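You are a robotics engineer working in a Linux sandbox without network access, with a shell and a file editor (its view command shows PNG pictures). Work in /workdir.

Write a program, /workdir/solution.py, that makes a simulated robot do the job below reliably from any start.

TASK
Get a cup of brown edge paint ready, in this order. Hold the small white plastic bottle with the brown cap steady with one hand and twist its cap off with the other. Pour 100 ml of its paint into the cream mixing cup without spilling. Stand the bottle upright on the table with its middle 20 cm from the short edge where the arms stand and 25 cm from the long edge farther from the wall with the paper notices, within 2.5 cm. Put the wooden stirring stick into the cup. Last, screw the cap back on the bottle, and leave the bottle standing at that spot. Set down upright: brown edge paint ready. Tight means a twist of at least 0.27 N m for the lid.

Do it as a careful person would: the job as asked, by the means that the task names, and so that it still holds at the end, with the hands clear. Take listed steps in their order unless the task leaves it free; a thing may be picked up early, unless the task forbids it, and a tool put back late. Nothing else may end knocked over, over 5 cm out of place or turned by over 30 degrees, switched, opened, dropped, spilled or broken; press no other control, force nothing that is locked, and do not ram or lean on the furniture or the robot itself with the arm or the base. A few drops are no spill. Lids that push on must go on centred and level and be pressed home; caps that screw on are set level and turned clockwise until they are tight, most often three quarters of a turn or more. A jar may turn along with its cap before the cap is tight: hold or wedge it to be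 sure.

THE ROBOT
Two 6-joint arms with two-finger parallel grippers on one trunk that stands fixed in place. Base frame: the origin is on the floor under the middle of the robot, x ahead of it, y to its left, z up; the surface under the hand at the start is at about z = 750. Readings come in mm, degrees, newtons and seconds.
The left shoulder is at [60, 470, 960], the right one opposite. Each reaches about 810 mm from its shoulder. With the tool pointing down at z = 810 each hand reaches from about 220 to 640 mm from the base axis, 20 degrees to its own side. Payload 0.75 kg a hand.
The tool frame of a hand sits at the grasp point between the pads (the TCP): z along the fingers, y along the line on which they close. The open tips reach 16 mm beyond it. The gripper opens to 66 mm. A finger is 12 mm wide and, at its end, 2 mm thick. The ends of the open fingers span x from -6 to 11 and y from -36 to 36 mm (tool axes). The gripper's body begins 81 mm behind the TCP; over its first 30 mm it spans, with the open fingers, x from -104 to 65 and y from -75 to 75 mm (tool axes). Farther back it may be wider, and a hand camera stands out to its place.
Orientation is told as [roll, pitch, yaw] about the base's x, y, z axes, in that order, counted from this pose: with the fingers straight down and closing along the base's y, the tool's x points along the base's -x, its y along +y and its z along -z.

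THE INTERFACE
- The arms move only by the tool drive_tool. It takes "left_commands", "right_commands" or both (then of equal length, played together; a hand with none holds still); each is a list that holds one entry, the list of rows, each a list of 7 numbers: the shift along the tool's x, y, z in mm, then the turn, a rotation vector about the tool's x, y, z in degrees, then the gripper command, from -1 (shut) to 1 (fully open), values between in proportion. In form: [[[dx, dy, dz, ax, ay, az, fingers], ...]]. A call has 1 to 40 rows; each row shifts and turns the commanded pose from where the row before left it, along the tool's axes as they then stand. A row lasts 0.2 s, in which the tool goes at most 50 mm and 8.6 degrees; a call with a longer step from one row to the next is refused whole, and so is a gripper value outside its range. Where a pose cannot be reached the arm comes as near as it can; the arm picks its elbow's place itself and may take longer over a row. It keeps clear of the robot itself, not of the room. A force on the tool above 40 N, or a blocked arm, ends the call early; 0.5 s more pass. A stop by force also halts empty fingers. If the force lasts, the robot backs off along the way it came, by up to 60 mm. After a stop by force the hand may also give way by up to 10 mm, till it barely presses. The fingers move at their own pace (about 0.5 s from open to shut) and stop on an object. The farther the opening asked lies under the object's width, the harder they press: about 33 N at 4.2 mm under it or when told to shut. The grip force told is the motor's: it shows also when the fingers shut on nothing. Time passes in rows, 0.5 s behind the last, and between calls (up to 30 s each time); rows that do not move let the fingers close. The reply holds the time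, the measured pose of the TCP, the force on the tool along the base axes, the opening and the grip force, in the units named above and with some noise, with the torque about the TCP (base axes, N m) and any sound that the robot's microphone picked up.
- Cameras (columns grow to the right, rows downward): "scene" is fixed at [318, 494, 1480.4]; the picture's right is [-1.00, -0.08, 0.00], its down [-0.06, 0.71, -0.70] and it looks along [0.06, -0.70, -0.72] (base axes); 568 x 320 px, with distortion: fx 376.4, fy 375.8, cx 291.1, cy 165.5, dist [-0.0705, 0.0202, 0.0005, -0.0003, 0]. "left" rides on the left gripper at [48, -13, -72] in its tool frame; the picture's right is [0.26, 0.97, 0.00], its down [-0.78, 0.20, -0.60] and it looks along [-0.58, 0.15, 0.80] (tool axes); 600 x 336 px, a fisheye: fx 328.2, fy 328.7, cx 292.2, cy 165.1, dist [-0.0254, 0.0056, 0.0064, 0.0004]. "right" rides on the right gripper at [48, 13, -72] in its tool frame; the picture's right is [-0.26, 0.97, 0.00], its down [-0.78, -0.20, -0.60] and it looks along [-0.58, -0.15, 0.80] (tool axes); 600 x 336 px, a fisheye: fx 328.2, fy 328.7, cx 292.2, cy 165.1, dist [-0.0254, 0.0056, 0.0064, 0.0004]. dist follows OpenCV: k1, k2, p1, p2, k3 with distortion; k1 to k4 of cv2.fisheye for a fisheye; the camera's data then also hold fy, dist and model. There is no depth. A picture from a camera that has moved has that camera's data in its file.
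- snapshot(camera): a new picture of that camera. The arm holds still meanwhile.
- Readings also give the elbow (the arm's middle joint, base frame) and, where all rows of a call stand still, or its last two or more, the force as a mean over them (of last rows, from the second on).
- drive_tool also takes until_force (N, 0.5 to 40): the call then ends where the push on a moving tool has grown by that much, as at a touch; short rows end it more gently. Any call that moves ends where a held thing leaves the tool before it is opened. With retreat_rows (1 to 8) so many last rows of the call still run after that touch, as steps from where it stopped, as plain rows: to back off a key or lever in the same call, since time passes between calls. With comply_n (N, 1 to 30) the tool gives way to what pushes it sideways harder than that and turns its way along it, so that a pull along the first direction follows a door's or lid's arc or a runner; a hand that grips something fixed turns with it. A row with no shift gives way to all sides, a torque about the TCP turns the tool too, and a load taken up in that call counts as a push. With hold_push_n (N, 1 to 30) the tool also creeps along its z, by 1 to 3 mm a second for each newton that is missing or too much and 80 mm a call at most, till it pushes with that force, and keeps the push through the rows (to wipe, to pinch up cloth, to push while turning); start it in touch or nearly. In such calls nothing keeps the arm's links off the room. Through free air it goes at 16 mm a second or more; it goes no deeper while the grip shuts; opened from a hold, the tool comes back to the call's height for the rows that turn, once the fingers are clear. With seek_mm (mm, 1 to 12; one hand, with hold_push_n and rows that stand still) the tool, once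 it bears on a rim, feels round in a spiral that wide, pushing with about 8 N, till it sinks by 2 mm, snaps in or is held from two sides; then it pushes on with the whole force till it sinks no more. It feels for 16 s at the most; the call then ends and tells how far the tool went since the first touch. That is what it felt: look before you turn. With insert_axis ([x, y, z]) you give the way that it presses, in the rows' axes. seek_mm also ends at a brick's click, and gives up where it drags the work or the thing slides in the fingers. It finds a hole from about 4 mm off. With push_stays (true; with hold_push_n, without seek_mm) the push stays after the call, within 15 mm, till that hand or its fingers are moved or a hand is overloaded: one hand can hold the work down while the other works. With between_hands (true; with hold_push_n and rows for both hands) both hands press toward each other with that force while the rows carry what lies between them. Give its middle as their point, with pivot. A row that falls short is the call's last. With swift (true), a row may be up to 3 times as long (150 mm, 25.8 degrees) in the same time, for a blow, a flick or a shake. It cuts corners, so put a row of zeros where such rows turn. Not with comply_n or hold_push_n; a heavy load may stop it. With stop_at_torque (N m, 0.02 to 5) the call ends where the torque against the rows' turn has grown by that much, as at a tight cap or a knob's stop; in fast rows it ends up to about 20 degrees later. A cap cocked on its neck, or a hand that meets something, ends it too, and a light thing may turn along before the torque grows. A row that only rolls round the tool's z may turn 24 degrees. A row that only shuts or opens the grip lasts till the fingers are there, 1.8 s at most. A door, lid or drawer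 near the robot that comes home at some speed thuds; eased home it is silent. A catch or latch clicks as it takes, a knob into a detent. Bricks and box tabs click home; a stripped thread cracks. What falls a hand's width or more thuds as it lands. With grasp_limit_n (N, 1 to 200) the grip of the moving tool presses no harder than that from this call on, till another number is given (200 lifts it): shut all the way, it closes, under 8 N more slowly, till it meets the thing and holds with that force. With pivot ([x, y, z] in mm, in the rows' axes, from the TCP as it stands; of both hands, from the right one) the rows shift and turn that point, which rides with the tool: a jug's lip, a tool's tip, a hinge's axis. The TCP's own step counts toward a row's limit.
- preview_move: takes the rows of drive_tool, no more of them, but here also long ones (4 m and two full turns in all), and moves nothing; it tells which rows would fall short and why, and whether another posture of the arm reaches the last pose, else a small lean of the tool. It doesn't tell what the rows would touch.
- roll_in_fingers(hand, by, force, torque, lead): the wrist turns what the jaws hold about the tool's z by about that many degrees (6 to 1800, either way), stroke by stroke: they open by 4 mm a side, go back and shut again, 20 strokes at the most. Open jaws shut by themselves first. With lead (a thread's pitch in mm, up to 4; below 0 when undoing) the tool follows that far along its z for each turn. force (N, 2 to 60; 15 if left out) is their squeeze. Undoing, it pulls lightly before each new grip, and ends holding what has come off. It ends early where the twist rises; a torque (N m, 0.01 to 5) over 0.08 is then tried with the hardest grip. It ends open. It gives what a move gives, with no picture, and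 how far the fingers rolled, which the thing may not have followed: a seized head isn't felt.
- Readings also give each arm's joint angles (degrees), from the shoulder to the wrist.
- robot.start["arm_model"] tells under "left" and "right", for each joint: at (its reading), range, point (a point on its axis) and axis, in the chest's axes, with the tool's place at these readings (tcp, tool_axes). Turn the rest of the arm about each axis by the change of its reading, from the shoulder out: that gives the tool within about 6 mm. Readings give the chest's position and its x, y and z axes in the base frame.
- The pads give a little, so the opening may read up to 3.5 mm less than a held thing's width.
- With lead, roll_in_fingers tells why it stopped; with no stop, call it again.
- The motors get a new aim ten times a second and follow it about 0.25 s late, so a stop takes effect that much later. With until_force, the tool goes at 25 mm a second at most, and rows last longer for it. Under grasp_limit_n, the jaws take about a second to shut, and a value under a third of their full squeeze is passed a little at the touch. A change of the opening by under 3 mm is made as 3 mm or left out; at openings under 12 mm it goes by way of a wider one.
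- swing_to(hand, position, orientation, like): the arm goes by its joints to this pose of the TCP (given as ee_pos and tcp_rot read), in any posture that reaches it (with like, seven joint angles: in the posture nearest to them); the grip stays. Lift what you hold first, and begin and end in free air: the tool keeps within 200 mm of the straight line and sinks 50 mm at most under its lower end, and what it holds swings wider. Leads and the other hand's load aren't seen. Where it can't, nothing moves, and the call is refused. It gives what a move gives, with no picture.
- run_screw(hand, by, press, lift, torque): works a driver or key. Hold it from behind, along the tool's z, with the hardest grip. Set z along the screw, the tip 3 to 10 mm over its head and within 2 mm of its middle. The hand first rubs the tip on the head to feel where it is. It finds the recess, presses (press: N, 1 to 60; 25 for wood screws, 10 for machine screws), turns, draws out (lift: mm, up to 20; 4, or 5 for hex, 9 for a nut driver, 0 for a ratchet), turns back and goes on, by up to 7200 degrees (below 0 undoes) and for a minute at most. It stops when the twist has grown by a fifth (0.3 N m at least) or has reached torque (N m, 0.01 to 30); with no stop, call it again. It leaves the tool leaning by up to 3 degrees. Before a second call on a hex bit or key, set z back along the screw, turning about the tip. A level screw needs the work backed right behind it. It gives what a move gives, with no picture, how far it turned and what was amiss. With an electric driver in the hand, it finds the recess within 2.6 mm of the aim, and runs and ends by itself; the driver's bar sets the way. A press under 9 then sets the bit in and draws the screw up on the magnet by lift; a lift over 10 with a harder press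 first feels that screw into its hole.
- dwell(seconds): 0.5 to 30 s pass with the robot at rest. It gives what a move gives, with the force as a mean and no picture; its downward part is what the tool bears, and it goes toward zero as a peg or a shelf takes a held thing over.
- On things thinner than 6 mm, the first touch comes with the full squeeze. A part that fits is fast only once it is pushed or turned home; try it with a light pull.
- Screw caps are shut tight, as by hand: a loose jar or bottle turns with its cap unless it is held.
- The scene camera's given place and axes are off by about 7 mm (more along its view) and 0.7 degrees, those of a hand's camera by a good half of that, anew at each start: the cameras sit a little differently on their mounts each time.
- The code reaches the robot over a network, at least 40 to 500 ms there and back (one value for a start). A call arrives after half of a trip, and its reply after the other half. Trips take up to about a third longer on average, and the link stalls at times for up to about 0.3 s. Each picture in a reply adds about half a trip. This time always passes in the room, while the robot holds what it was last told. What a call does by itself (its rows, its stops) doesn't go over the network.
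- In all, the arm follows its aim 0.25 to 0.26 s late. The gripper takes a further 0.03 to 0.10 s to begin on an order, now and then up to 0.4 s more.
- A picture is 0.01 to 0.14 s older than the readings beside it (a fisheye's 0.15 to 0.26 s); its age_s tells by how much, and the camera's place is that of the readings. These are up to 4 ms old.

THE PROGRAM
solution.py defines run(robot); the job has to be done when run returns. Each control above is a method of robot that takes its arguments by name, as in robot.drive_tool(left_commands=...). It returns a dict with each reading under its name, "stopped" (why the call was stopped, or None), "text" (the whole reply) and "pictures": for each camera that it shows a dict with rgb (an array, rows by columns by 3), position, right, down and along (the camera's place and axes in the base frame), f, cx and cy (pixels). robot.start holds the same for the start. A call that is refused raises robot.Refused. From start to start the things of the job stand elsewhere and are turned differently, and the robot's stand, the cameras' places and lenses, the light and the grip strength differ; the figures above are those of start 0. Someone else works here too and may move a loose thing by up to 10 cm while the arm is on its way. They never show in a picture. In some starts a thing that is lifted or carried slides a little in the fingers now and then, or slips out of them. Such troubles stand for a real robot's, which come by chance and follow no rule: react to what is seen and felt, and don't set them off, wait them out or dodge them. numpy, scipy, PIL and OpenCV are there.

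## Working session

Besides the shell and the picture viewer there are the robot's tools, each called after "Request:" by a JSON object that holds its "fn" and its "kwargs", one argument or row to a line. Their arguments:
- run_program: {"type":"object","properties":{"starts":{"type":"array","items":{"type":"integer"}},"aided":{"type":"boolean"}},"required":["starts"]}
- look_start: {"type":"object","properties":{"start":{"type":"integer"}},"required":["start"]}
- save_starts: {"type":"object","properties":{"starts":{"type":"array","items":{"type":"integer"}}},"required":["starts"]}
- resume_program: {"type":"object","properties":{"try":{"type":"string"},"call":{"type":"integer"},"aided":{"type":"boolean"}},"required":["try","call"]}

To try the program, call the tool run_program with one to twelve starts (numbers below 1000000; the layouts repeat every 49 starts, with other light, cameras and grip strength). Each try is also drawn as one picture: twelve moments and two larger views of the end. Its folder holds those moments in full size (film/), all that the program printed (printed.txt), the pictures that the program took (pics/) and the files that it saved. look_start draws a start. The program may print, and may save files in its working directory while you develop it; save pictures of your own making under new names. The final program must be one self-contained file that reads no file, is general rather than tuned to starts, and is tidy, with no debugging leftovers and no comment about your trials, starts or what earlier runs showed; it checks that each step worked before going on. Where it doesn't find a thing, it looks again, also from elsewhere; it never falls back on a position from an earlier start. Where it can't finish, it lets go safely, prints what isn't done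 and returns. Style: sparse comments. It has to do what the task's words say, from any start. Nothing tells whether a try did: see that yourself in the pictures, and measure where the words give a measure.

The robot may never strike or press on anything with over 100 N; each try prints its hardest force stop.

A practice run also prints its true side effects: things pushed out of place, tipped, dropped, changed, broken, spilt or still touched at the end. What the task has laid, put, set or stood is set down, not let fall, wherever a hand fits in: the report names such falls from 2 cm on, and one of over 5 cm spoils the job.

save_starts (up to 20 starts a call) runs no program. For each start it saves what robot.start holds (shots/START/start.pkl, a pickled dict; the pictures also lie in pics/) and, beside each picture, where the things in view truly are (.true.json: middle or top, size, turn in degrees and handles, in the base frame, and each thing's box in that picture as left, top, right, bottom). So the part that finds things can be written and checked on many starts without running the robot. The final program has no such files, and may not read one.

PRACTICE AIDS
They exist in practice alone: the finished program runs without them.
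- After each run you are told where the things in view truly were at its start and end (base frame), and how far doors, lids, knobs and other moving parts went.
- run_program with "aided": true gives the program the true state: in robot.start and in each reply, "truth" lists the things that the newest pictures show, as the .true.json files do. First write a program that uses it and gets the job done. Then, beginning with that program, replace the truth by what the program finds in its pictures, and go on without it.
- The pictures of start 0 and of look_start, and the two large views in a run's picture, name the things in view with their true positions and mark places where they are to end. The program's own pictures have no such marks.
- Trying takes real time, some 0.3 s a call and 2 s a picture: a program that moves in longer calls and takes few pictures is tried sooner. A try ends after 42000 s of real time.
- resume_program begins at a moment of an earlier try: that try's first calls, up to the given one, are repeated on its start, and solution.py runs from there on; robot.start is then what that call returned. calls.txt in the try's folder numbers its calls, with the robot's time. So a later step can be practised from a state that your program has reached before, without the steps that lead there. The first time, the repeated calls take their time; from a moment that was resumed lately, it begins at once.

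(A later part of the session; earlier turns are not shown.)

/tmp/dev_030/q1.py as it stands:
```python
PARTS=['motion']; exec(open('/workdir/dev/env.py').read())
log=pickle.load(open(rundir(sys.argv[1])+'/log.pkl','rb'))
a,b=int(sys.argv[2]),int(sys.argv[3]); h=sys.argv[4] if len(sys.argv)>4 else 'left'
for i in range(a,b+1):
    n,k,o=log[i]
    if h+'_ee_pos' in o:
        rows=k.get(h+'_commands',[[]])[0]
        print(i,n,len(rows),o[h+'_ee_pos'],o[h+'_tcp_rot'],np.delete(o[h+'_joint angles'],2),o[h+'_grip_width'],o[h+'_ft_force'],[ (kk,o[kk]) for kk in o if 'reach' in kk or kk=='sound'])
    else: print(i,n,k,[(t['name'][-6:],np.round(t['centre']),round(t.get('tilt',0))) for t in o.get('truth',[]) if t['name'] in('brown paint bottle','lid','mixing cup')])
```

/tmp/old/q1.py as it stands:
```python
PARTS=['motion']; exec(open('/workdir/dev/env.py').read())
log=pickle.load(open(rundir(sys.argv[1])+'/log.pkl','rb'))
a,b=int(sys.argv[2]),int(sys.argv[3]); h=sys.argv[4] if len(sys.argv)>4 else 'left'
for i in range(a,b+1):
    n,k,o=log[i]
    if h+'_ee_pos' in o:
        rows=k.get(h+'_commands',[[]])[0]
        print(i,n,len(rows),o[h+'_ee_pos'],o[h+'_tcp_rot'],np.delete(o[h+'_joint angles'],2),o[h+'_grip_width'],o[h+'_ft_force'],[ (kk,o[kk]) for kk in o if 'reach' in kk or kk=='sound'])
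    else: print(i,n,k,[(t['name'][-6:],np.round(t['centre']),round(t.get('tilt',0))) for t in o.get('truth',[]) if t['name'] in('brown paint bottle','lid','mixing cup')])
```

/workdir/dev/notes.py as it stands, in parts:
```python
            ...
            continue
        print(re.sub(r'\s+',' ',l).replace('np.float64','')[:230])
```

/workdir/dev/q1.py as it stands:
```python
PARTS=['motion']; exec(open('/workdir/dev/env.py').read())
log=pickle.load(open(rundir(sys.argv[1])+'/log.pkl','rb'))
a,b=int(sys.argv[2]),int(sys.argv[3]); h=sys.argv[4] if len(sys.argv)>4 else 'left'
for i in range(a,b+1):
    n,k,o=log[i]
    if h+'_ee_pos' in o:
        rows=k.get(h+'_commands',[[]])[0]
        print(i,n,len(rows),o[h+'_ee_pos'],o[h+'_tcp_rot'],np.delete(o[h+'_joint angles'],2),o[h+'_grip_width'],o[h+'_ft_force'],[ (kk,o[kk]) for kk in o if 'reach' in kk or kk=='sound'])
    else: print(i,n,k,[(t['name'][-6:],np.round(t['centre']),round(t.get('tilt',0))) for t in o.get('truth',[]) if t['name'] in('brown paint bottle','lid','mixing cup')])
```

Request:
{"fn": "run_program", "kwargs": {
  "starts": [9805,9806,9808,9809,9810,9811,9814,9816,9818,9822],
  "aided": true
}}

```text
start 9805: the program ran to its end; ended at 464 s after 378 calls; force stops 0; side effects: none; picture: runs/034_start9805/film.png
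truly, at the start (base frame, mm): brown paint bottle middle [378.0, -8.0, 824.0], turned 40.0 degrees; mixing cup middle [474.0, 25.0, 795.0], turned -97.0 degrees; steel table top [830.0, -220.0, 750.0], turned -90.0 degrees; stirring stick middle [279.0, 87.0, 752.0], turned -144.0 degrees; lid middle [378.0, -8.0, 893.0], turned 40.0 degrees; leather tab middle [399.0, -224.0, 751.0], turned -45.0 degrees; leather tab middle [339.0, -273.0, 751.0], turned -40.0 degrees; leather tab middle [246.0, -286.0, 751.0], turned -66.0 degrees; leather tab middle [270.0, -297.0, 751.0], turned -68.0 degrees; leather tab middle [347.0, -286.0, 753.0], turned -79.0 degrees; leather tab middle [382.0, -270.0, 754.0], turned 33.0 degrees; leather tab middle [370.0, -275.0, 752.0], turned 75.0 degrees; leather tab middle [224.0, -293.0, 751.0], turned -88.0 degrees; leather tab middle [419.0, -258.0, 758.0], turned 1.0 degrees; leather tab middle [416.0, -268.0, 756.0], turned -33.0 degrees; leather tab middle [426.0, -254.0, 753.0], turned 3.0 degrees
truly, at the end (base frame, mm): brown paint bottle middle [402.0, -89.0, 824.0], turned 50.0 degrees; mixing cup middle [474.0, 25.0, 795.0], turned -97.0 degrees; steel table top [830.0, -220.0, 750.0], turned -90.0 degrees; stirring stick middle [490.0, 30.0, 819.0], turned -163.0 degrees; pink paint box flap middle [264.0, -452.0, 807.0], turned to -0.0 degrees (shut 0.0, open 115.0); edge paint box middle [260.0, -494.0, 788.0], turned -95.0 degrees; pink box roller middle [258.0, -524.0, 794.0], turned to 0.0 degrees (shut 0.0, open 360.0); round bamboo stand middle [274.0, -499.0, 759.0], turned -90.0 degrees; leather tab middle [240.0, -368.0, 751.0], turned -58.0 degrees; leather tab middle [321.0, -375.0, 760.0], turned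 -30.0 degrees; leather tab middle [325.0, -418.0, 755.0], turned -63.0 degrees; leather tab middle [319.0, -396.0, 754.0], turned -45.0 degrees; leather tab middle [332.0, -376.0, 758.0], turned 3.0 degrees; leather tab middle [343.0, -399.0, 759.0], turned -43.0 degrees; leather tab middle [323.0, -382.0, 753.0], turned -13.0 degrees; leather tab middle [329.0, -378.0, 755.0], turned -7.0 degrees
truly, parts that move: pink paint box flap turns from 0 (shut) to 115 (open) degrees: -0 at the start, -0 to -0 on the way, -0 at the end; pink box roller turns from 0 (shut) to 360 (open) degrees: 0 at the start, 0 to 0 on the way, 0 at the end
survey 0; make_room 30; uncap 30; pour 178; stand_bottle 262; put_stick_in 274; screw_cap 323; [262 0.52] leave 365; Brown edge paint ready.

start 9806: the program ran to its end; ended at 468 s after 385 calls; force stops 0; side effects: none; picture: runs/034_start9806/film.png
truly, at the start (base frame, mm): brown paint bottle middle [497.0, -129.0, 824.0], turned 71.0 degrees; mixing cup middle [539.0, -27.0, 795.0], turned 63.0 degrees; steel table top [830.0, -220.0, 750.0], turned -90.0 degrees; stirring stick middle [280.0, 69.0, 752.0], turned -45.0 degrees; lid middle [497.0, -129.0, 893.0], turned 70.0 degrees; leather tab middle [339.0, -272.0, 751.0], turned -40.0 degrees; leather tab middle [347.0, -286.0, 753.0], turned -79.0 degrees; leather tab middle [246.0, -286.0, 751.0], turned -66.0 degrees; leather tab middle [370.0, -275.0, 752.0], turned 75.0 degrees; leather tab middle [382.0, -270.0, 754.0], turned 33.0 degrees; leather tab middle [270.0, -297.0, 751.0], turned -68.0 degrees; leather tab middle [399.0, -224.0, 751.0], turned -45.0 degrees; leather tab middle [419.0, -258.0, 758.0], turned 1.0 degrees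; leather tab middle [378.0, -317.0, 761.0], turned 74.0 degrees; leather tab middle [224.0, -293.0, 751.0], turned -88.0 degrees; leather tab middle [409.0, -277.0, 757.0], turned 5.0 degrees
truly, at the end (base frame, mm): brown paint bottle middle [400.0, -88.0, 824.0], turned 69.0 degrees; mixing cup middle [539.0, -27.0, 795.0], turned 63.0 degrees; steel table top [830.0, -220.0, 750.0], turned -90.0 degrees; stirring stick middle [552.0, -17.0, 824.0], turned 37.0 degrees; pink paint box flap middle [264.0, -452.0, 807.0], turned to -0.0 degrees (shut 0.0, open 115.0); edge paint box middle [260.0, -494.0, 788.0], turned -95.0 degrees; pink box roller middle [258.0, -524.0, 794.0], turned to 0.0 degrees (shut 0.0, open 360.0); round bamboo stand middle [274.0, -498.0, 759.0], turned -90.0 degrees; leather tab middle [240.0, -368.0, 751.0], turned -58.0 degrees; leather tab middle [325.0, -418.0, 755.0], turned -63.0 degrees; leather tab middle [321.0, -375.0, 760.0], turned -30.0 degrees; leather tab middle [319.0, -396.0, 754.0], turned -45.0 degrees; leather tab middle [343.0, -399.0, 759.0], turned -43.0 degrees; leather tab middle [332.0, -376.0, 758.0], turned 3.0 degrees; leather tab middle [323.0, -382.0, 753.0], turned -13.0 degrees; leather tab middle [344.0, -436.0, 755.0], turned -35.0 degrees
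truly, parts that move: pink paint box flap turns from 0 (shut) to 115 (open) degrees: -0 at the start, -0 to -0 on the way, -0 at the end; pink box roller turns from 0 (shut) to 360 (open) degrees: 0 at the start, 0 to 0 on the way, 0 at the end
survey 0; make_room 30; uncap 30; pour 123; stand_bottle 260; put_stick_in 273; screw_cap 320; [260 0.49] leave 372; Brown edge paint ready.

start 9808: the program ran to its end; ended at 394 s after 295 calls; force stops 0; side effects: none; picture: runs/034_start9808/film.png
truly, at the start (base frame, mm): brown paint bottle middle [420.0, -61.0, 824.0], turned 18.0 degrees; mixing cup middle [504.0, 149.0, 795.0], turned -12.0 degrees; steel table top [880.0, -170.0, 750.0], turned -90.0 degrees; stirring stick middle [349.0, 73.0, 752.0], turned 142.0 degrees; lid middle [420.0, -61.0, 893.0], turned 18.0 degrees; leather tab middle [296.0, -236.0, 751.0], turned -66.0 degrees; leather tab middle [320.0, -247.0, 751.0], turned -68.0 degrees; leather tab middle [274.0, -243.0, 751.0], turned -88.0 degrees; leather tab middle [389.0, -222.0, 751.0], turned -40.0 degrees; leather tab middle [397.0, -236.0, 753.0], turned -79.0 degrees; leather tab middle [420.0, -225.0, 752.0], turned 75.0 degrees; leather tab middle [432.0, -220.0, 754.0], turned 33.0 degrees; leather tab middle [415.0, -248.0, 751.0], turned -96.0 degrees; leather tab middle [449.0, -174.0, 751.0], turned -45.0 degrees; leather tab middle [428.0, -267.0, 761.0], turned 74.0 degrees; leather tab middle [391.0, -294.0, 758.0], turned 54.0 degrees
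truly, at the end (base frame, mm): brown paint bottle middle [454.0, -40.0, 824.0], turned 20.0 degrees; mixing cup middle [504.0, 149.0, 795.0], turned -12.0 degrees; steel table top [880.0, -170.0, 750.0], turned -90.0 degrees; stirring stick middle [516.0, 160.0, 819.0], turned 43.0 degrees; pink paint box flap middle [314.0, -402.0, 807.0], turned to -0.0 degrees (shut 0.0, open 115.0); pink box roller middle [308.0, -474.0, 794.0], turned to 0.0 degrees (shut 0.0, open 360.0); edge paint box middle [310.0, -444.0, 788.0], turned -95.0 degrees; round bamboo stand middle [324.0, -448.0, 759.0], turned -90.0 degrees; leather tab middle [290.0, -318.0, 751.0], turned -58.0 degrees; leather tab middle [375.0, -368.0, 755.0], turned -63.0 degrees; leather tab middle [369.0, -346.0, 754.0], turned -45.0 degrees; leather tab middle [394.0, -386.0, 755.0], turned -35.0 degrees; leather tab middle [371.0, -325.0, 760.0], turned -30.0 degrees; leather tab middle [389.0, -373.0, 752.0], turned 10.0 degrees; leather tab middle [384.0, -356.0, 752.0], turned 20.0 degrees; leather tab middle [410.0, -394.0, 761.0], turned 11.0 degrees
truly, parts that move: pink paint box flap turns from 0 (shut) to 115 (open) degrees: -0 at the start, -0 to -0 on the way, -0 at the end; pink box roller turns from 0 (shut) to 360 (open) degrees: 0 at the start, 0 to 0 on the way, 0 at the end
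survey 0; make_room 26; uncap 26; pour 88; stand_bottle 167; put_stick_in 183; screw_cap 222; [261 0.49] leave 278; Brown edge paint ready.

start 9809: the program ran to its end; ended at 511 s after 312 calls; force stops 0; side effects: none; picture: runs/034_start9809/film.png
truly, at the start (base frame, mm): brown paint bottle middle [367.0, -65.0, 824.0], turned -109.0 degrees; mixing cup middle [591.0, -82.0, 795.0], turned 139.0 degrees; steel table top [880.0, -220.0, 750.0], turned -90.0 degrees; stirring stick middle [353.0, 70.0, 752.0], turned 154.0 degrees; lid middle [367.0, -65.0, 893.0], turned -109.0 degrees; leather tab middle [389.0, -272.0, 751.0], turned -40.0 degrees; leather tab middle [320.0, -297.0, 751.0], turned -68.0 degrees; leather tab middle [296.0, -286.0, 751.0], turned -66.0 degrees; leather tab middle [397.0, -286.0, 753.0], turned -79.0 degrees; leather tab middle [420.0, -275.0, 752.0], turned 75.0 degrees; leather tab middle [274.0, -293.0, 751.0], turned -88.0 degrees; leather tab middle [432.0, -270.0, 754.0], turned 33.0 degrees; leather tab middle [428.0, -317.0, 761.0], turned 74.0 degrees; leather tab middle [415.0, -298.0, 751.0], turned -96.0 degrees; leather tab middle [412.0, -342.0, 761.0], turned -64.0 degrees; leather tab middle [391.0, -344.0, 758.0], turned 54.0 degrees
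truly, at the end (base frame, mm): brown paint bottle middle [452.0, -93.0, 824.0], turned -122.0 degrees; mixing cup middle [591.0, -82.0, 795.0], turned 139.0 degrees; stirring stick middle [607.0, -77.0, 824.0], turned 32.0 degrees; pink paint box flap middle [314.0, -452.0, 807.0], turned to -0.0 degrees (shut 0.0, open 115.0); edge paint box middle [310.0, -494.0, 788.0], turned -95.0 degrees; pink box roller middle [308.0, -524.0, 794.0], turned to 0.0 degrees (shut 0.0, open 360.0); leather tab middle [290.0, -368.0, 751.0], turned -58.0 degrees; round bamboo stand middle [324.0, -498.0, 759.0], turned -90.0 degrees; leather tab middle [371.0, -375.0, 760.0], turned -30.0 degrees; leather tab middle [369.0, -396.0, 754.0], turned -45.0 degrees; leather tab middle [375.0, -418.0, 755.0], turned -63.0 degrees; leather tab middle [274.0, -293.0, 751.0], turned -88.0 degrees; leather tab middle [373.0, -382.0, 753.0], turned -13.0 degrees; leather tab middle [382.0, -376.0, 758.0], turned 3.0 degrees; leather tab middle [379.0, -378.0, 755.0], turned -7.0 degrees; leather tab middle [384.0, -406.0, 752.0], turned 20.0 degrees
truly, parts that move: pink paint box flap turns from 0 (shut) to 115 (open) degrees: -0 at the start, -0 to -0 on the way, -0 at the end; pink box roller turns from 0 (shut) to 360 (open) degrees: 0 at the start, 0 to 0 on the way, 0 at the end
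survey 0; make_room 26; uncap 26; pour 73; stand_bottle 165; put_stick_in 181; screw_cap 247; [261 0.46] leave 299; Brown edge paint ready.

start 9810: the program ran to its end; ended at 402 s after 306 calls; force stops 1, the hardest at 40 N; side effects: none; picture: runs/034_start9810/film.png
truly, at the start (base frame, mm): brown paint bottle middle [383.0, -108.0, 824.0], turned -20.0 degrees; mixing cup middle [558.0, 114.0, 795.0], turned -79.0 degrees; steel table top [830.0, -170.0, 750.0], turned -90.0 degrees; stirring stick middle [427.0, 165.0, 752.0], turned 154.0 degrees; lid middle [383.0, -108.0, 893.0], turned -20.0 degrees; leather tab middle [246.0, -236.0, 751.0], turned -66.0 degrees; leather tab middle [339.0, -223.0, 751.0], turned -40.0 degrees; leather tab middle [270.0, -247.0, 751.0], turned -68.0 degrees; leather tab middle [399.0, -174.0, 751.0], turned -45.0 degrees; leather tab middle [224.0, -243.0, 751.0], turned -88.0 degrees; leather tab middle [347.0, -236.0, 753.0], turned -79.0 degrees; leather tab middle [370.0, -225.0, 752.0], turned 75.0 degrees; leather tab middle [382.0, -220.0, 754.0], turned 33.0 degrees; leather tab middle [419.0, -208.0, 758.0], turned 1.0 degrees; leather tab middle [365.0, -248.0, 751.0], turned -96.0 degrees; leather tab middle [409.0, -227.0, 757.0], turned 5.0 degrees
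truly, at the end (base frame, mm): brown paint bottle middle [407.0, -39.0, 824.0], turned -7.0 degrees; mixing cup middle [558.0, 114.0, 795.0], turned -79.0 degrees; stirring stick middle [557.0, 132.0, 820.0], turned 82.0 degrees; pink paint box flap middle [264.0, -402.0, 807.0], turned to -0.0 degrees (shut 0.0, open 115.0); pink box roller middle [258.0, -474.0, 794.0], turned to 0.0 degrees (shut 0.0, open 360.0); edge paint box middle [260.0, -444.0, 788.0], turned -95.0 degrees; round bamboo stand middle [274.0, -449.0, 759.0], turned -90.0 degrees; leather tab middle [325.0, -368.0, 755.0], turned -63.0 degrees; leather tab middle [240.0, -318.0, 751.0], turned -58.0 degrees; leather tab middle [344.0, -386.0, 755.0], turned -35.0 degrees; leather tab middle [360.0, -394.0, 761.0], turned 11.0 degrees; leather tab middle [319.0, -346.0, 754.0], turned -45.0 degrees; leather tab middle [339.0, -373.0, 752.0], turned 10.0 degrees; leather tab middle [321.0, -325.0, 760.0], turned -30.0 degrees; leather tab middle [334.0, -356.0, 752.0], turned 20.0 degrees; leather tab middle [343.0, -349.0, 759.0], turned -43.0 degrees
truly, parts that move: pink paint box flap turns from 0 (shut) to 115 (open) degrees: -0 at the start, -0 to -0 on the way, -0 at the end; pink box roller turns from 0 (shut) to 360 (open) degrees: 0 at the start, 0 to 0 on the way, 0 at the end
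survey 0; make_room 30; uncap 30; pour 100; stand_bottle 184; stand_bottle: the right hand was stopped: stopped in row 4 (right hand): the force on the tool passed its limit at 40 N (the readings are from after the stop); the commanded pose is now the measured one
put_stick_in 204; screw_cap 244; [261 0.46] leave 293; Brown edge paint ready.

start 9811: the program ran to its end; ended at 449 s after 281 calls; force stops 0; side effects: none; picture: runs/034_start9811/film.png
truly, at the start (base frame, mm): brown paint bottle middle [309.0, -221.0, 824.0], turned 82.0 degrees; mixing cup middle [511.0, -94.0, 795.0], turned 21.0 degrees; steel table top [830.0, -220.0, 750.0], turned -90.0 degrees; stirring stick middle [346.0, 121.0, 752.0], turned 144.0 degrees; lid middle [309.0, -221.0, 893.0], turned 82.0 degrees; pink paint box flap middle [264.0, -452.0, 807.0], turned to -0.0 degrees (shut 0.0, open 115.0); leather tab middle [385.0, -340.0, 763.0], turned 6.0 degrees; leather tab middle [362.0, -342.0, 761.0], turned -64.0 degrees; leather tab middle [378.0, -317.0, 761.0], turned 74.0 degrees; leather tab middle [379.0, -334.0, 758.0], turned 43.0 degrees; leather tab middle [388.0, -325.0, 759.0], turned -56.0 degrees; leather tab middle [370.0, -369.0, 759.0], turned 14.0 degrees; leather tab middle [341.0, -344.0, 758.0], turned 54.0 degrees; leather tab middle [358.0, -348.0, 756.0], turned 25.0 degrees; leather tab middle [321.0, -375.0, 760.0], turned -30.0 degrees; leather tab middle [370.0, -363.0, 756.0], turned 50.0 degrees
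truly, at the end (base frame, mm): brown paint bottle middle [407.0, -92.0, 824.0], turned 119.0 degrees; mixing cup middle [511.0, -94.0, 795.0], turned 21.0 degrees; stirring stick middle [526.0, -87.0, 824.0], turned 19.0 degrees; pink paint box flap middle [264.0, -452.0, 807.0], turned to -0.0 degrees (shut 0.0, open 115.0); pink box roller middle [258.0, -524.0, 794.0], turned to 0.0 degrees (shut 0.0, open 360.0); edge paint box middle [260.0, -494.0, 788.0], turned -95.0 degrees; round bamboo stand middle [274.0, -498.0, 759.0], turned -90.0 degrees; leather tab middle [240.0, -368.0, 751.0], turned -58.0 degrees; leather tab middle [325.0, -418.0, 755.0], turned -63.0 degrees; leather tab middle [319.0, -396.0, 754.0], turned -45.0 degrees; leather tab middle [321.0, -375.0, 760.0], turned -30.0 degrees; leather tab middle [344.0, -436.0, 755.0], turned -35.0 degrees; leather tab middle [343.0, -399.0, 759.0], turned -43.0 degrees; leather tab middle [332.0, -376.0, 758.0], turned 3.0 degrees; leather tab middle [339.0, -423.0, 752.0], turned 10.0 degrees; leather tab middle [334.0, -406.0, 752.0], turned 20.0 degrees
truly, parts that move: pink paint box flap turns from 0 (shut) to 115 (open) degrees: -0 at the start, -0 to -0 on the way, -0 at the end; pink box roller turns from 0 (shut) to 360 (open) degrees: 0 at the start, 0 to 0 on the way, 0 at the end
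survey 0; make_room 30; uncap 30; pour 88; stand_bottle 168; put_stick_in 179; screw_cap 211; [260 0.46] leave 268; Brown edge paint ready.

start 9814: the program ran to its end; ended at 436 s after 345 calls; force stops 1, the hardest at 49 N; side effects: none; picture: runs/034_start9814/film.png
truly, at the start (base frame, mm): brown paint bottle middle [420.0, -157.0, 824.0], turned -49.0 degrees; mixing cup middle [453.0, 43.0, 795.0], turned 40.0 degrees; steel table top [830.0, -220.0, 750.0], turned -90.0 degrees; stirring stick middle [240.0, 23.0, 752.0], turned 75.0 degrees; lid middle [420.0, -157.0, 893.0], turned -49.0 degrees; leather tab middle [399.0, -224.0, 751.0], turned -45.0 degrees; leather tab middle [339.0, -273.0, 751.0], turned -40.0 degrees; leather tab middle [382.0, -270.0, 754.0], turned 33.0 degrees; leather tab middle [370.0, -275.0, 752.0], turned 75.0 degrees; leather tab middle [347.0, -286.0, 753.0], turned -79.0 degrees; leather tab middle [419.0, -258.0, 758.0], turned 1.0 degrees; leather tab middle [416.0, -268.0, 756.0], turned -33.0 degrees; leather tab middle [409.0, -277.0, 757.0], turned 5.0 degrees; leather tab middle [426.0, -254.0, 753.0], turned 3.0 degrees; leather tab middle [246.0, -286.0, 751.0], turned -66.0 degrees; leather tab middle [270.0, -297.0, 751.0], turned -68.0 degrees
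truly, at the end (base frame, mm): brown paint bottle middle [404.0, -93.0, 824.0], turned -33.0 degrees; mixing cup middle [453.0, 43.0, 795.0], turned 40.0 degrees; stirring stick middle [470.0, 44.0, 819.0], turned -1.0 degrees; pink paint box flap middle [264.0, -452.0, 807.0], turned to -0.0 degrees (shut 0.0, open 115.0); edge paint box middle [260.0, -494.0, 788.0], turned -95.0 degrees; pink box roller middle [258.0, -524.0, 794.0], turned to 0.0 degrees (shut 0.0, open 360.0); round bamboo stand middle [274.0, -499.0, 759.0], turned -90.0 degrees; leather tab middle [240.0, -368.0, 751.0], turned -58.0 degrees; leather tab middle [325.0, -418.0, 755.0], turned -63.0 degrees; leather tab middle [319.0, -396.0, 754.0], turned -45.0 degrees; leather tab middle [321.0, -375.0, 760.0], turned -30.0 degrees; leather tab middle [343.0, -399.0, 759.0], turned -43.0 degrees; leather tab middle [344.0, -436.0, 755.0], turned -35.0 degrees; leather tab middle [332.0, -376.0, 758.0], turned 3.0 degrees; leather tab middle [323.0, -382.0, 753.0], turned -13.0 degrees; leather tab middle [334.0, -406.0, 752.0], turned 20.0 degrees
truly, parts that move: pink paint box flap turns from 0 (shut) to 115 (open) degrees: -0 at the start, -0 to -0 on the way, -0 at the end; pink box roller turns from 0 (shut) to 360 (open) degrees: 0 at the start, 0 to 0 on the way, 0 at the end
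survey 0; make_room 26; uncap 26; pour 95; stand_bottle 200; put_stick_in 212; screw_cap 268; [276 0.44] leave 332; Brown edge paint ready.

start 9816: the program ran to its end; ended at 384 s after 280 calls; force stops 0; side effects: none; picture: runs/034_start9816/film.png
truly, at the start (base frame, mm): brown paint bottle middle [512.0, -105.0, 824.0], turned 172.0 degrees; mixing cup middle [583.0, -4.0, 795.0], turned -179.0 degrees; steel table top [830.0, -220.0, 750.0], turned -90.0 degrees; stirring stick middle [323.0, 89.0, 752.0], turned -82.0 degrees; lid middle [512.0, -105.0, 893.0], turned 172.0 degrees; leather tab middle [399.0, -224.0, 751.0], turned -45.0 degrees; leather tab middle [339.0, -273.0, 751.0], turned -40.0 degrees; leather tab middle [382.0, -270.0, 754.0], turned 33.0 degrees; leather tab middle [370.0, -275.0, 752.0], turned 75.0 degrees; leather tab middle [347.0, -286.0, 753.0], turned -79.0 degrees; leather tab middle [419.0, -258.0, 758.0], turned 1.0 degrees; leather tab middle [416.0, -268.0, 756.0], turned -33.0 degrees; leather tab middle [409.0, -277.0, 757.0], turned 5.0 degrees; leather tab middle [246.0, -286.0, 751.0], turned -66.0 degrees; leather tab middle [270.0, -297.0, 751.0], turned -68.0 degrees; leather tab middle [426.0, -254.0, 753.0], turned 3.0 degrees
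truly, at the end (base frame, mm): brown paint bottle middle [408.0, -88.0, 824.0], turned 156.0 degrees; mixing cup middle [583.0, -4.0, 795.0], turned -179.0 degrees; steel table top [830.0, -220.0, 750.0], turned -90.0 degrees; stirring stick middle [600.0, -7.0, 819.0], turned 168.0 degrees; pink paint box flap middle [264.0, -452.0, 807.0], turned to -0.0 degrees (shut 0.0, open 115.0); pink box roller middle [258.0, -524.0, 794.0], turned to 0.0 degrees (shut 0.0, open 360.0); edge paint box middle [260.0, -494.0, 788.0], turned -95.0 degrees; round bamboo stand middle [274.0, -499.0, 759.0], turned -90.0 degrees; leather tab middle [240.0, -368.0, 751.0], turned -58.0 degrees; leather tab middle [325.0, -418.0, 755.0], turned -63.0 degrees; leather tab middle [319.0, -396.0, 754.0], turned -45.0 degrees; leather tab middle [321.0, -375.0, 760.0], turned -30.0 degrees; leather tab middle [343.0, -399.0, 759.0], turned -43.0 degrees; leather tab middle [344.0, -436.0, 755.0], turned -35.0 degrees; leather tab middle [332.0, -376.0, 758.0], turned 3.0 degrees; leather tab middle [339.0, -423.0, 752.0], turned 10.0 degrees
truly, parts that move: pink paint box flap turns from 0 (shut) to 115 (open) degrees: -0 at the start, -0 to -0 on the way, -0 at the end; pink box roller turns from 0 (shut) to 360 (open) degrees: 0 at the start, 0 to 0 on the way, 0 at the end
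survey 0; make_room 30; uncap 30; pour 86; stand_bottle 170; put_stick_in 183; screw_cap 223; [261 0.45] leave 267; Brown edge paint ready.

start 9818: the program ran to its end; ended at 432 s after 292 calls; force stops 0; side effects: none; picture: runs/034_start9818/film.png
truly, at the start (base frame, mm): brown paint bottle middle [475.0, -149.0, 824.0], turned 87.0 degrees; mixing cup middle [588.0, -53.0, 795.0], turned -21.0 degrees; steel table top [830.0, -270.0, 750.0], turned -90.0 degrees; stirring stick middle [346.0, -78.0, 752.0], turned -6.0 degrees; lid middle [475.0, -149.0, 893.0], turned 87.0 degrees; leather tab middle [378.0, -367.0, 761.0], turned 74.0 degrees; leather tab middle [385.0, -390.0, 763.0], turned 6.0 degrees; leather tab middle [408.0, -349.0, 758.0], turned -36.0 degrees; leather tab middle [388.0, -375.0, 759.0], turned -56.0 degrees; leather tab middle [409.0, -327.0, 757.0], turned 5.0 degrees; leather tab middle [414.0, -345.0, 757.0], turned 11.0 degrees; leather tab middle [362.0, -392.0, 761.0], turned -64.0 degrees; leather tab middle [422.0, -370.0, 758.0], turned 38.0 degrees; leather tab middle [419.0, -308.0, 758.0], turned 1.0 degrees; leather tab middle [379.0, -384.0, 758.0], turned 43.0 degrees; leather tab middle [416.0, -318.0, 756.0], turned -33.0 degrees
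truly, at the end (base frame, mm): brown paint bottle middle [404.0, -144.0, 824.0], turned 80.0 degrees; mixing cup middle [588.0, -53.0, 795.0], turned -21.0 degrees; steel table top [830.0, -270.0, 750.0], turned -90.0 degrees; stirring stick middle [585.0, -36.0, 820.0], turned 89.0 degrees; pink paint box flap middle [264.0, -502.0, 807.0], turned to -0.0 degrees (shut 0.0, open 115.0); edge paint box middle [260.0, -544.0, 788.0], turned -95.0 degrees; pink box roller middle [258.0, -574.0, 794.0], turned to 0.0 degrees (shut 0.0, open 360.0); leather tab middle [240.0, -418.0, 751.0], turned -58.0 degrees; leather tab middle [321.0, -425.0, 760.0], turned -30.0 degrees; leather tab middle [319.0, -446.0, 754.0], turned -45.0 degrees; leather tab middle [332.0, -426.0, 758.0], turned 3.0 degrees; leather tab middle [325.0, -468.0, 755.0], turned -63.0 degrees; leather tab middle [323.0, -432.0, 753.0], turned -13.0 degrees; round bamboo stand middle [274.0, -548.0, 759.0], turned -90.0 degrees; leather tab middle [224.0, -343.0, 751.0], turned -88.0 degrees; leather tab middle [343.0, -449.0, 759.0], turned -43.0 degrees
truly, parts that move: pink paint box flap turns from 0 (shut) to 115 (open) degrees: -0 at the start, -0 to -0 on the way, -0 at the end; pink box roller turns from 0 (shut) to 360 (open) degrees: 0 at the start, 0 to 0 on the way, 0 at the end
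survey 0; make_room 26; uncap 26; pour 85; stand_bottle 175; put_stick_in 186; screw_cap 237; [262 0.49] leave 279; Brown edge paint ready.

start 9822: the program ran to its end; ended at 429 s after 279 calls; force stops 0; side effects: none; picture: runs/034_start9822/film.png
truly, at the start (base frame, mm): brown paint bottle middle [407.0, -119.0, 824.0], turned -34.0 degrees; mixing cup middle [558.0, -101.0, 795.0], turned 178.0 degrees; steel table top [880.0, -220.0, 750.0], turned -90.0 degrees; stirring stick middle [338.0, 65.0, 752.0], turned 11.0 degrees; lid middle [407.0, -119.0, 893.0], turned -34.0 degrees; leather tab middle [296.0, -286.0, 751.0], turned -66.0 degrees; leather tab middle [274.0, -293.0, 751.0], turned -88.0 degrees; leather tab middle [320.0, -297.0, 751.0], turned -68.0 degrees; leather tab middle [389.0, -273.0, 751.0], turned -40.0 degrees; leather tab middle [397.0, -286.0, 753.0], turned -79.0 degrees; leather tab middle [420.0, -275.0, 752.0], turned 75.0 degrees; leather tab middle [432.0, -270.0, 754.0], turned 33.0 degrees; leather tab middle [415.0, -298.0, 751.0], turned -96.0 degrees; leather tab middle [428.0, -317.0, 761.0], turned 74.0 degrees; leather tab middle [449.0, -224.0, 751.0], turned -45.0 degrees; pink paint box flap middle [314.0, -452.0, 807.0], turned to -0.0 degrees (shut 0.0, open 115.0)
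truly, at the end (base frame, mm): brown paint bottle middle [452.0, -89.0, 824.0], turned -13.0 degrees; mixing cup middle [558.0, -101.0, 795.0], turned 178.0 degrees; steel table top [880.0, -220.0, 750.0], turned -90.0 degrees; stirring stick middle [571.0, -112.0, 819.0], turned -41.0 degrees; pink paint box flap middle [314.0, -452.0, 807.0], turned to -0.0 degrees (shut 0.0, open 115.0); pink box roller middle [308.0, -524.0, 794.0], turned to 0.0 degrees (shut 0.0, open 360.0); edge paint box middle [310.0, -494.0, 788.0], turned -95.0 degrees; round bamboo stand middle [324.0, -499.0, 759.0], turned -90.0 degrees; leather tab middle [290.0, -368.0, 751.0], turned -58.0 degrees; leather tab middle [375.0, -418.0, 755.0], turned -63.0 degrees; leather tab middle [369.0, -396.0, 754.0], turned -45.0 degrees; leather tab middle [371.0, -375.0, 760.0], turned -30.0 degrees; leather tab middle [373.0, -382.0, 753.0], turned -13.0 degrees; leather tab middle [382.0, -376.0, 758.0], turned 3.0 degrees; leather tab middle [384.0, -406.0, 752.0], turned 20.0 degrees; leather tab middle [379.0, -378.0, 755.0], turned -7.0 degrees
truly, parts that move: pink paint box flap turns from 0 (shut) to 115 (open) degrees: -0 at the start, -0 to -0 on the way, -0 at the end; pink box roller turns from 0 (shut) to 360 (open) degrees: 0 at the start, 0 to 0 on the way, 0 at the end
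survey 0; make_room 30; uncap 30; pour 83; stand_bottle 167; put_stick_in 181; screw_cap 220; [260 0.46] leave 266; Brown edge paint ready.
```

```bash
cd /workdir; for r in 9810 9814; do echo == $r; grep -n -B7 -A4 "force on the tool" runs/034_start$r/notes.txt | grep -v "learn\|~~\|\^^" | cut -c1-190 | head -24; done; grep -H "poured" runs/034_*/notes.txt | sed 's/np.float64//g' | cut -c14-110
```

```text
== 9810
200-#181 212s watch 0 [-0.4 -0.3 -0.5] 0.83 0.92 [ 0.44 34.  ]
201-      right truth bottle[500, 66, 871]/75 cup[558, 114, 795]/0 stick[427, 165, 752]/0 lid[639, -59, 1034]/56
202-#182 212s watch 0 [-0.4 -0.3 -0.5] 0.84 0.94 [ 0.43 34.  ]
203-#182 212s poured [102.46070379974009, 102.1527174695455, 102.58767567899694]
204-      left truth bottle[484, 48, 859]/0 cup[558, 114, 795]/0 stick[427, 165, 752]/0 lid[639, -59, 1034]/56
205-#184 217s bottle in hand [-4.15  2.15 -0.24  0.67 -0.11] 0.86 [-75.33   0.05 -13.59]
206-#184 217s ===== stand_bottle
207:#185 219s STOPPED drive_tool stopped in row 4 (right hand): the force on the tool passed its limit at 40 N (the readings are from after the stop); the commanded pose is now the measured 
208-#185 219s TROUBLE  self.travel(arm, max(map(arm.folded, (10, -15, 35)), key=lambda q: in_sight(eye, table, arm.balls(q)).mean()))
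210-  File "solution.py", line 917, in travel
211-    self.check(arm, arm.follow(path[1:], speed=36, turn=8))
213-  File "solution.py", line 921, in check
214-    raise Stuck(f"the {arm.name} hand was stopped: {stopped}")
215:<run_path>.Stuck: the right hand was stopped: stopped in row 4 (right hand): the force on the tool passed its limit at 40 N (the readings are from after the stop); the commanded pose is 
216-
217-      scene truth bottle[484, 48, 855]/0 cup[558, 114, 795]/0 stick[427, 165, 752]/0 lid[226, -442, 998]/7
219-#190 225s plan carry the bottle 20 gap 24 [-62.  47. 101.  -8. -50.   8.]
== 9814
234-#216 250s stick [240.1   14.98  74.36]
235-#216 250s pinch left (180, 0, 45)
236-      left truth bottle[402, -90, 824]/0 cup[453, 43, 795]/0 stick[240, 23, 752]/0 lid[227, -448, 995]/7
237-#219 255s stick True [241.81  22.52  74.74] [0.1  0.62]
238-      left truth bottle[402, -90, 824]/0 cup[453, 43, 795]/0 stick[240, 23, 752]/0 lid[227, -448, 995]/7
239-#225 260s stick True [240.49  20.4   74.66] [0.28 0.9 ]
240-#229 265s down 13 [ 0.8 -0.1 -9.5] [-8. 13. 16.]
241:#232 268s STOPPED drive_tool stopped in row 1 (left hand): the force on the tool passed its limit at 49 N (the readings are from after the stop); the commanded pose is now the measured o
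242-#232 268s stick width 21.9 [-1.93  6.18 16.1 ] [-2.17 -0.6   0.55]
243-      scene truth bottle[402, -90, 824]/0 cup[453, 43, 795]/0 stick[240, 22, 752]/0 lid[227, -448, 995]/7
244-#236 276s stick [239.81  14.21  76.54]
245-#236 276s pinch left (180, 0, 30)
t9805/notes.txt:#260 271s poured [101.02963829347559, 100.87926945050961, 101.0333687018001]
t9806/notes.txt:#212 244s poured [93.19311998006374, 93.49202826922146, 93.03209340552176]
t9806/notes.txt:#234 259s poured [95.81686776492927, 95.92670291006397, 96.0681984438388]
t9806/notes.txt:#258 276s poured [96.7787646860603, 96.80566143133237, 96.77562533790973]
t9808/notes.txt:#165 195s poured [101.74729976591198, 101.42698852334232, 101.64558725587415]
t9809/notes.txt:#163 233s poured [99.17043582017888, 99.38175748837784, 99.47710413555545]
t9810/notes.txt:#182 212s poured [102.46070379974009, 102.1527174695455, 102.58767567899694]
t9811/notes.txt:#166 240s poured [100.0136732598314, 100.24508994929342, 100.26209435861678]
t9814/notes.txt:#174 204s poured [90.98493495590009, 90.81883773827806, 90.89845672422781]
t9814/notes.txt:#198 220s poured [97.22836250357271, 97.24965478188282, 97.30673388395243]
t9816/notes.txt:#168 206s poured [100.27172910227182, 100.75346316389331, 99.6135720122424]
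t9818/notes.txt:#173 219s poured [99.85127539962639, 99.83107155686265, 99.6733194506919]
t9822/notes.txt:#165 229s poured [101.46705585899464, 101.30073150252008, 101.41703765908348]
```

```bash
cd /workdir; ls runs | tail -15; wc -l dev/*.py; python dev/q1.py 034_start9810 181 188 right | cut -c1-260
```

```text
032_start4928
032_start4933
032_start4936
032_start4944
033_start4936
034_start9805
034_start9806
034_start9808
034_start9809
034_start9810
034_start9811
034_start9814
034_start9816
034_start9818
034_start9822
    14 dev/an1.py
    62 dev/base.py
    40 dev/body.py
    29 dev/cal1.py
    30 dev/cal2.py
    18 dev/d1.py
     8 dev/d2.py
     5 dev/ed.py
    43 dev/env.py
    18 dev/final.py
    63 dev/fing.py
   393 dev/finish.py
     5 dev/head.py
   301 dev/job.py
    30 dev/jumps.py
    27 dev/lib.py
    28 dev/logw.py
    12 dev/lst.py
    10 dev/m2.py
    86 dev/mock.py
    11 dev/mos.py
   302 dev/motion.py
    21 dev/notes.py
    19 dev/ov.py
   102 dev/plan.py
     9 dev/q1.py
    38 dev/q10.py
    14 dev/q11.py
    14 dev/q12.py
    14 dev/q13.py
     6 dev/q2.py
    12 dev/q3.py
    11 dev/q4.py
     8 dev/q5.py
    20 dev/q6.py
    11 dev/q7.py
    18 dev/q8.py
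     6 dev/q9.py
   330 dev/shapes.py
   513 dev/steps.py
    10 dev/t1.py
    18 dev/t2.py
     9 dev/t3.py
    32 dev/t4.py
    16 dev/t5.py
    17 dev/t6.py
    26 dev/t7.py
    16 dev/t8.py
    19 dev/t9.py
   163 dev/vision.py
    45 dev/wrap.py
    34 dev/x3.py
    56 dev/x4.py
    39 dev/x5.py
    15 dev/x6.py
    29 dev/x7.py
  3245 total
181 snapshot {'camera': 'right'} [('bottle', array([500.,  66., 871.]), 75), ('ng cup', array([558., 114., 795.]), 0), ('lid', array([ 639.,  -59., 1034.]), 56)]
182 snapshot {'camera': 'right'} [('bottle', array([500.,  66., 871.]), 75), ('ng cup', array([558., 114., 795.]), 0), ('lid', array([ 639.,  -59., 1034.]), 56)]
183 drive_tool 0 [636.5, -63.4, 1038.9] [37.6, 44.9, -69.5] [ 27.3  49.9  31.7  36.5  54.3 103.1] 31.9 [-1.4, -0.5, 0.0] []
184 snapshot {'camera': 'left'} [('bottle', array([484.,  48., 859.]), 0), ('ng cup', array([558., 114., 795.]), 0), ('lid', array([ 639.,  -59., 1034.]), 56)]
185 drive_tool 33 [628.7, -68.1, 1094.4] [44.3, 45.0, -64.6] [ 27.3  45.   32.4  36.7  54.  102.5] 31.9 [-19.9, -9.8, -5.4] []
186 drive_tool 1 [628.5, -68.1, 1095.9] [44.2, 45.1, -64.7] [ 27.3  45.   32.1  36.6  54.3 102.9] 31.9 [9.2, 5.8, 1.2] []
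187 drive_tool 0 [628.5, -68.1, 1096.0] [44.2, 45.1, -64.7] [ 27.3  45.   32.1  36.6  54.3 102.9] 31.9 [11.1, 5.3, 1.3] []
188 drive_tool 19 [224.4, -438.0, 1006.8] [7.3, 0.4, -80.2] [ 10.6 -42.2 135.5   0.4  79.4  90.7] 31.9 [12.3, 2.0, 5.0] []
```

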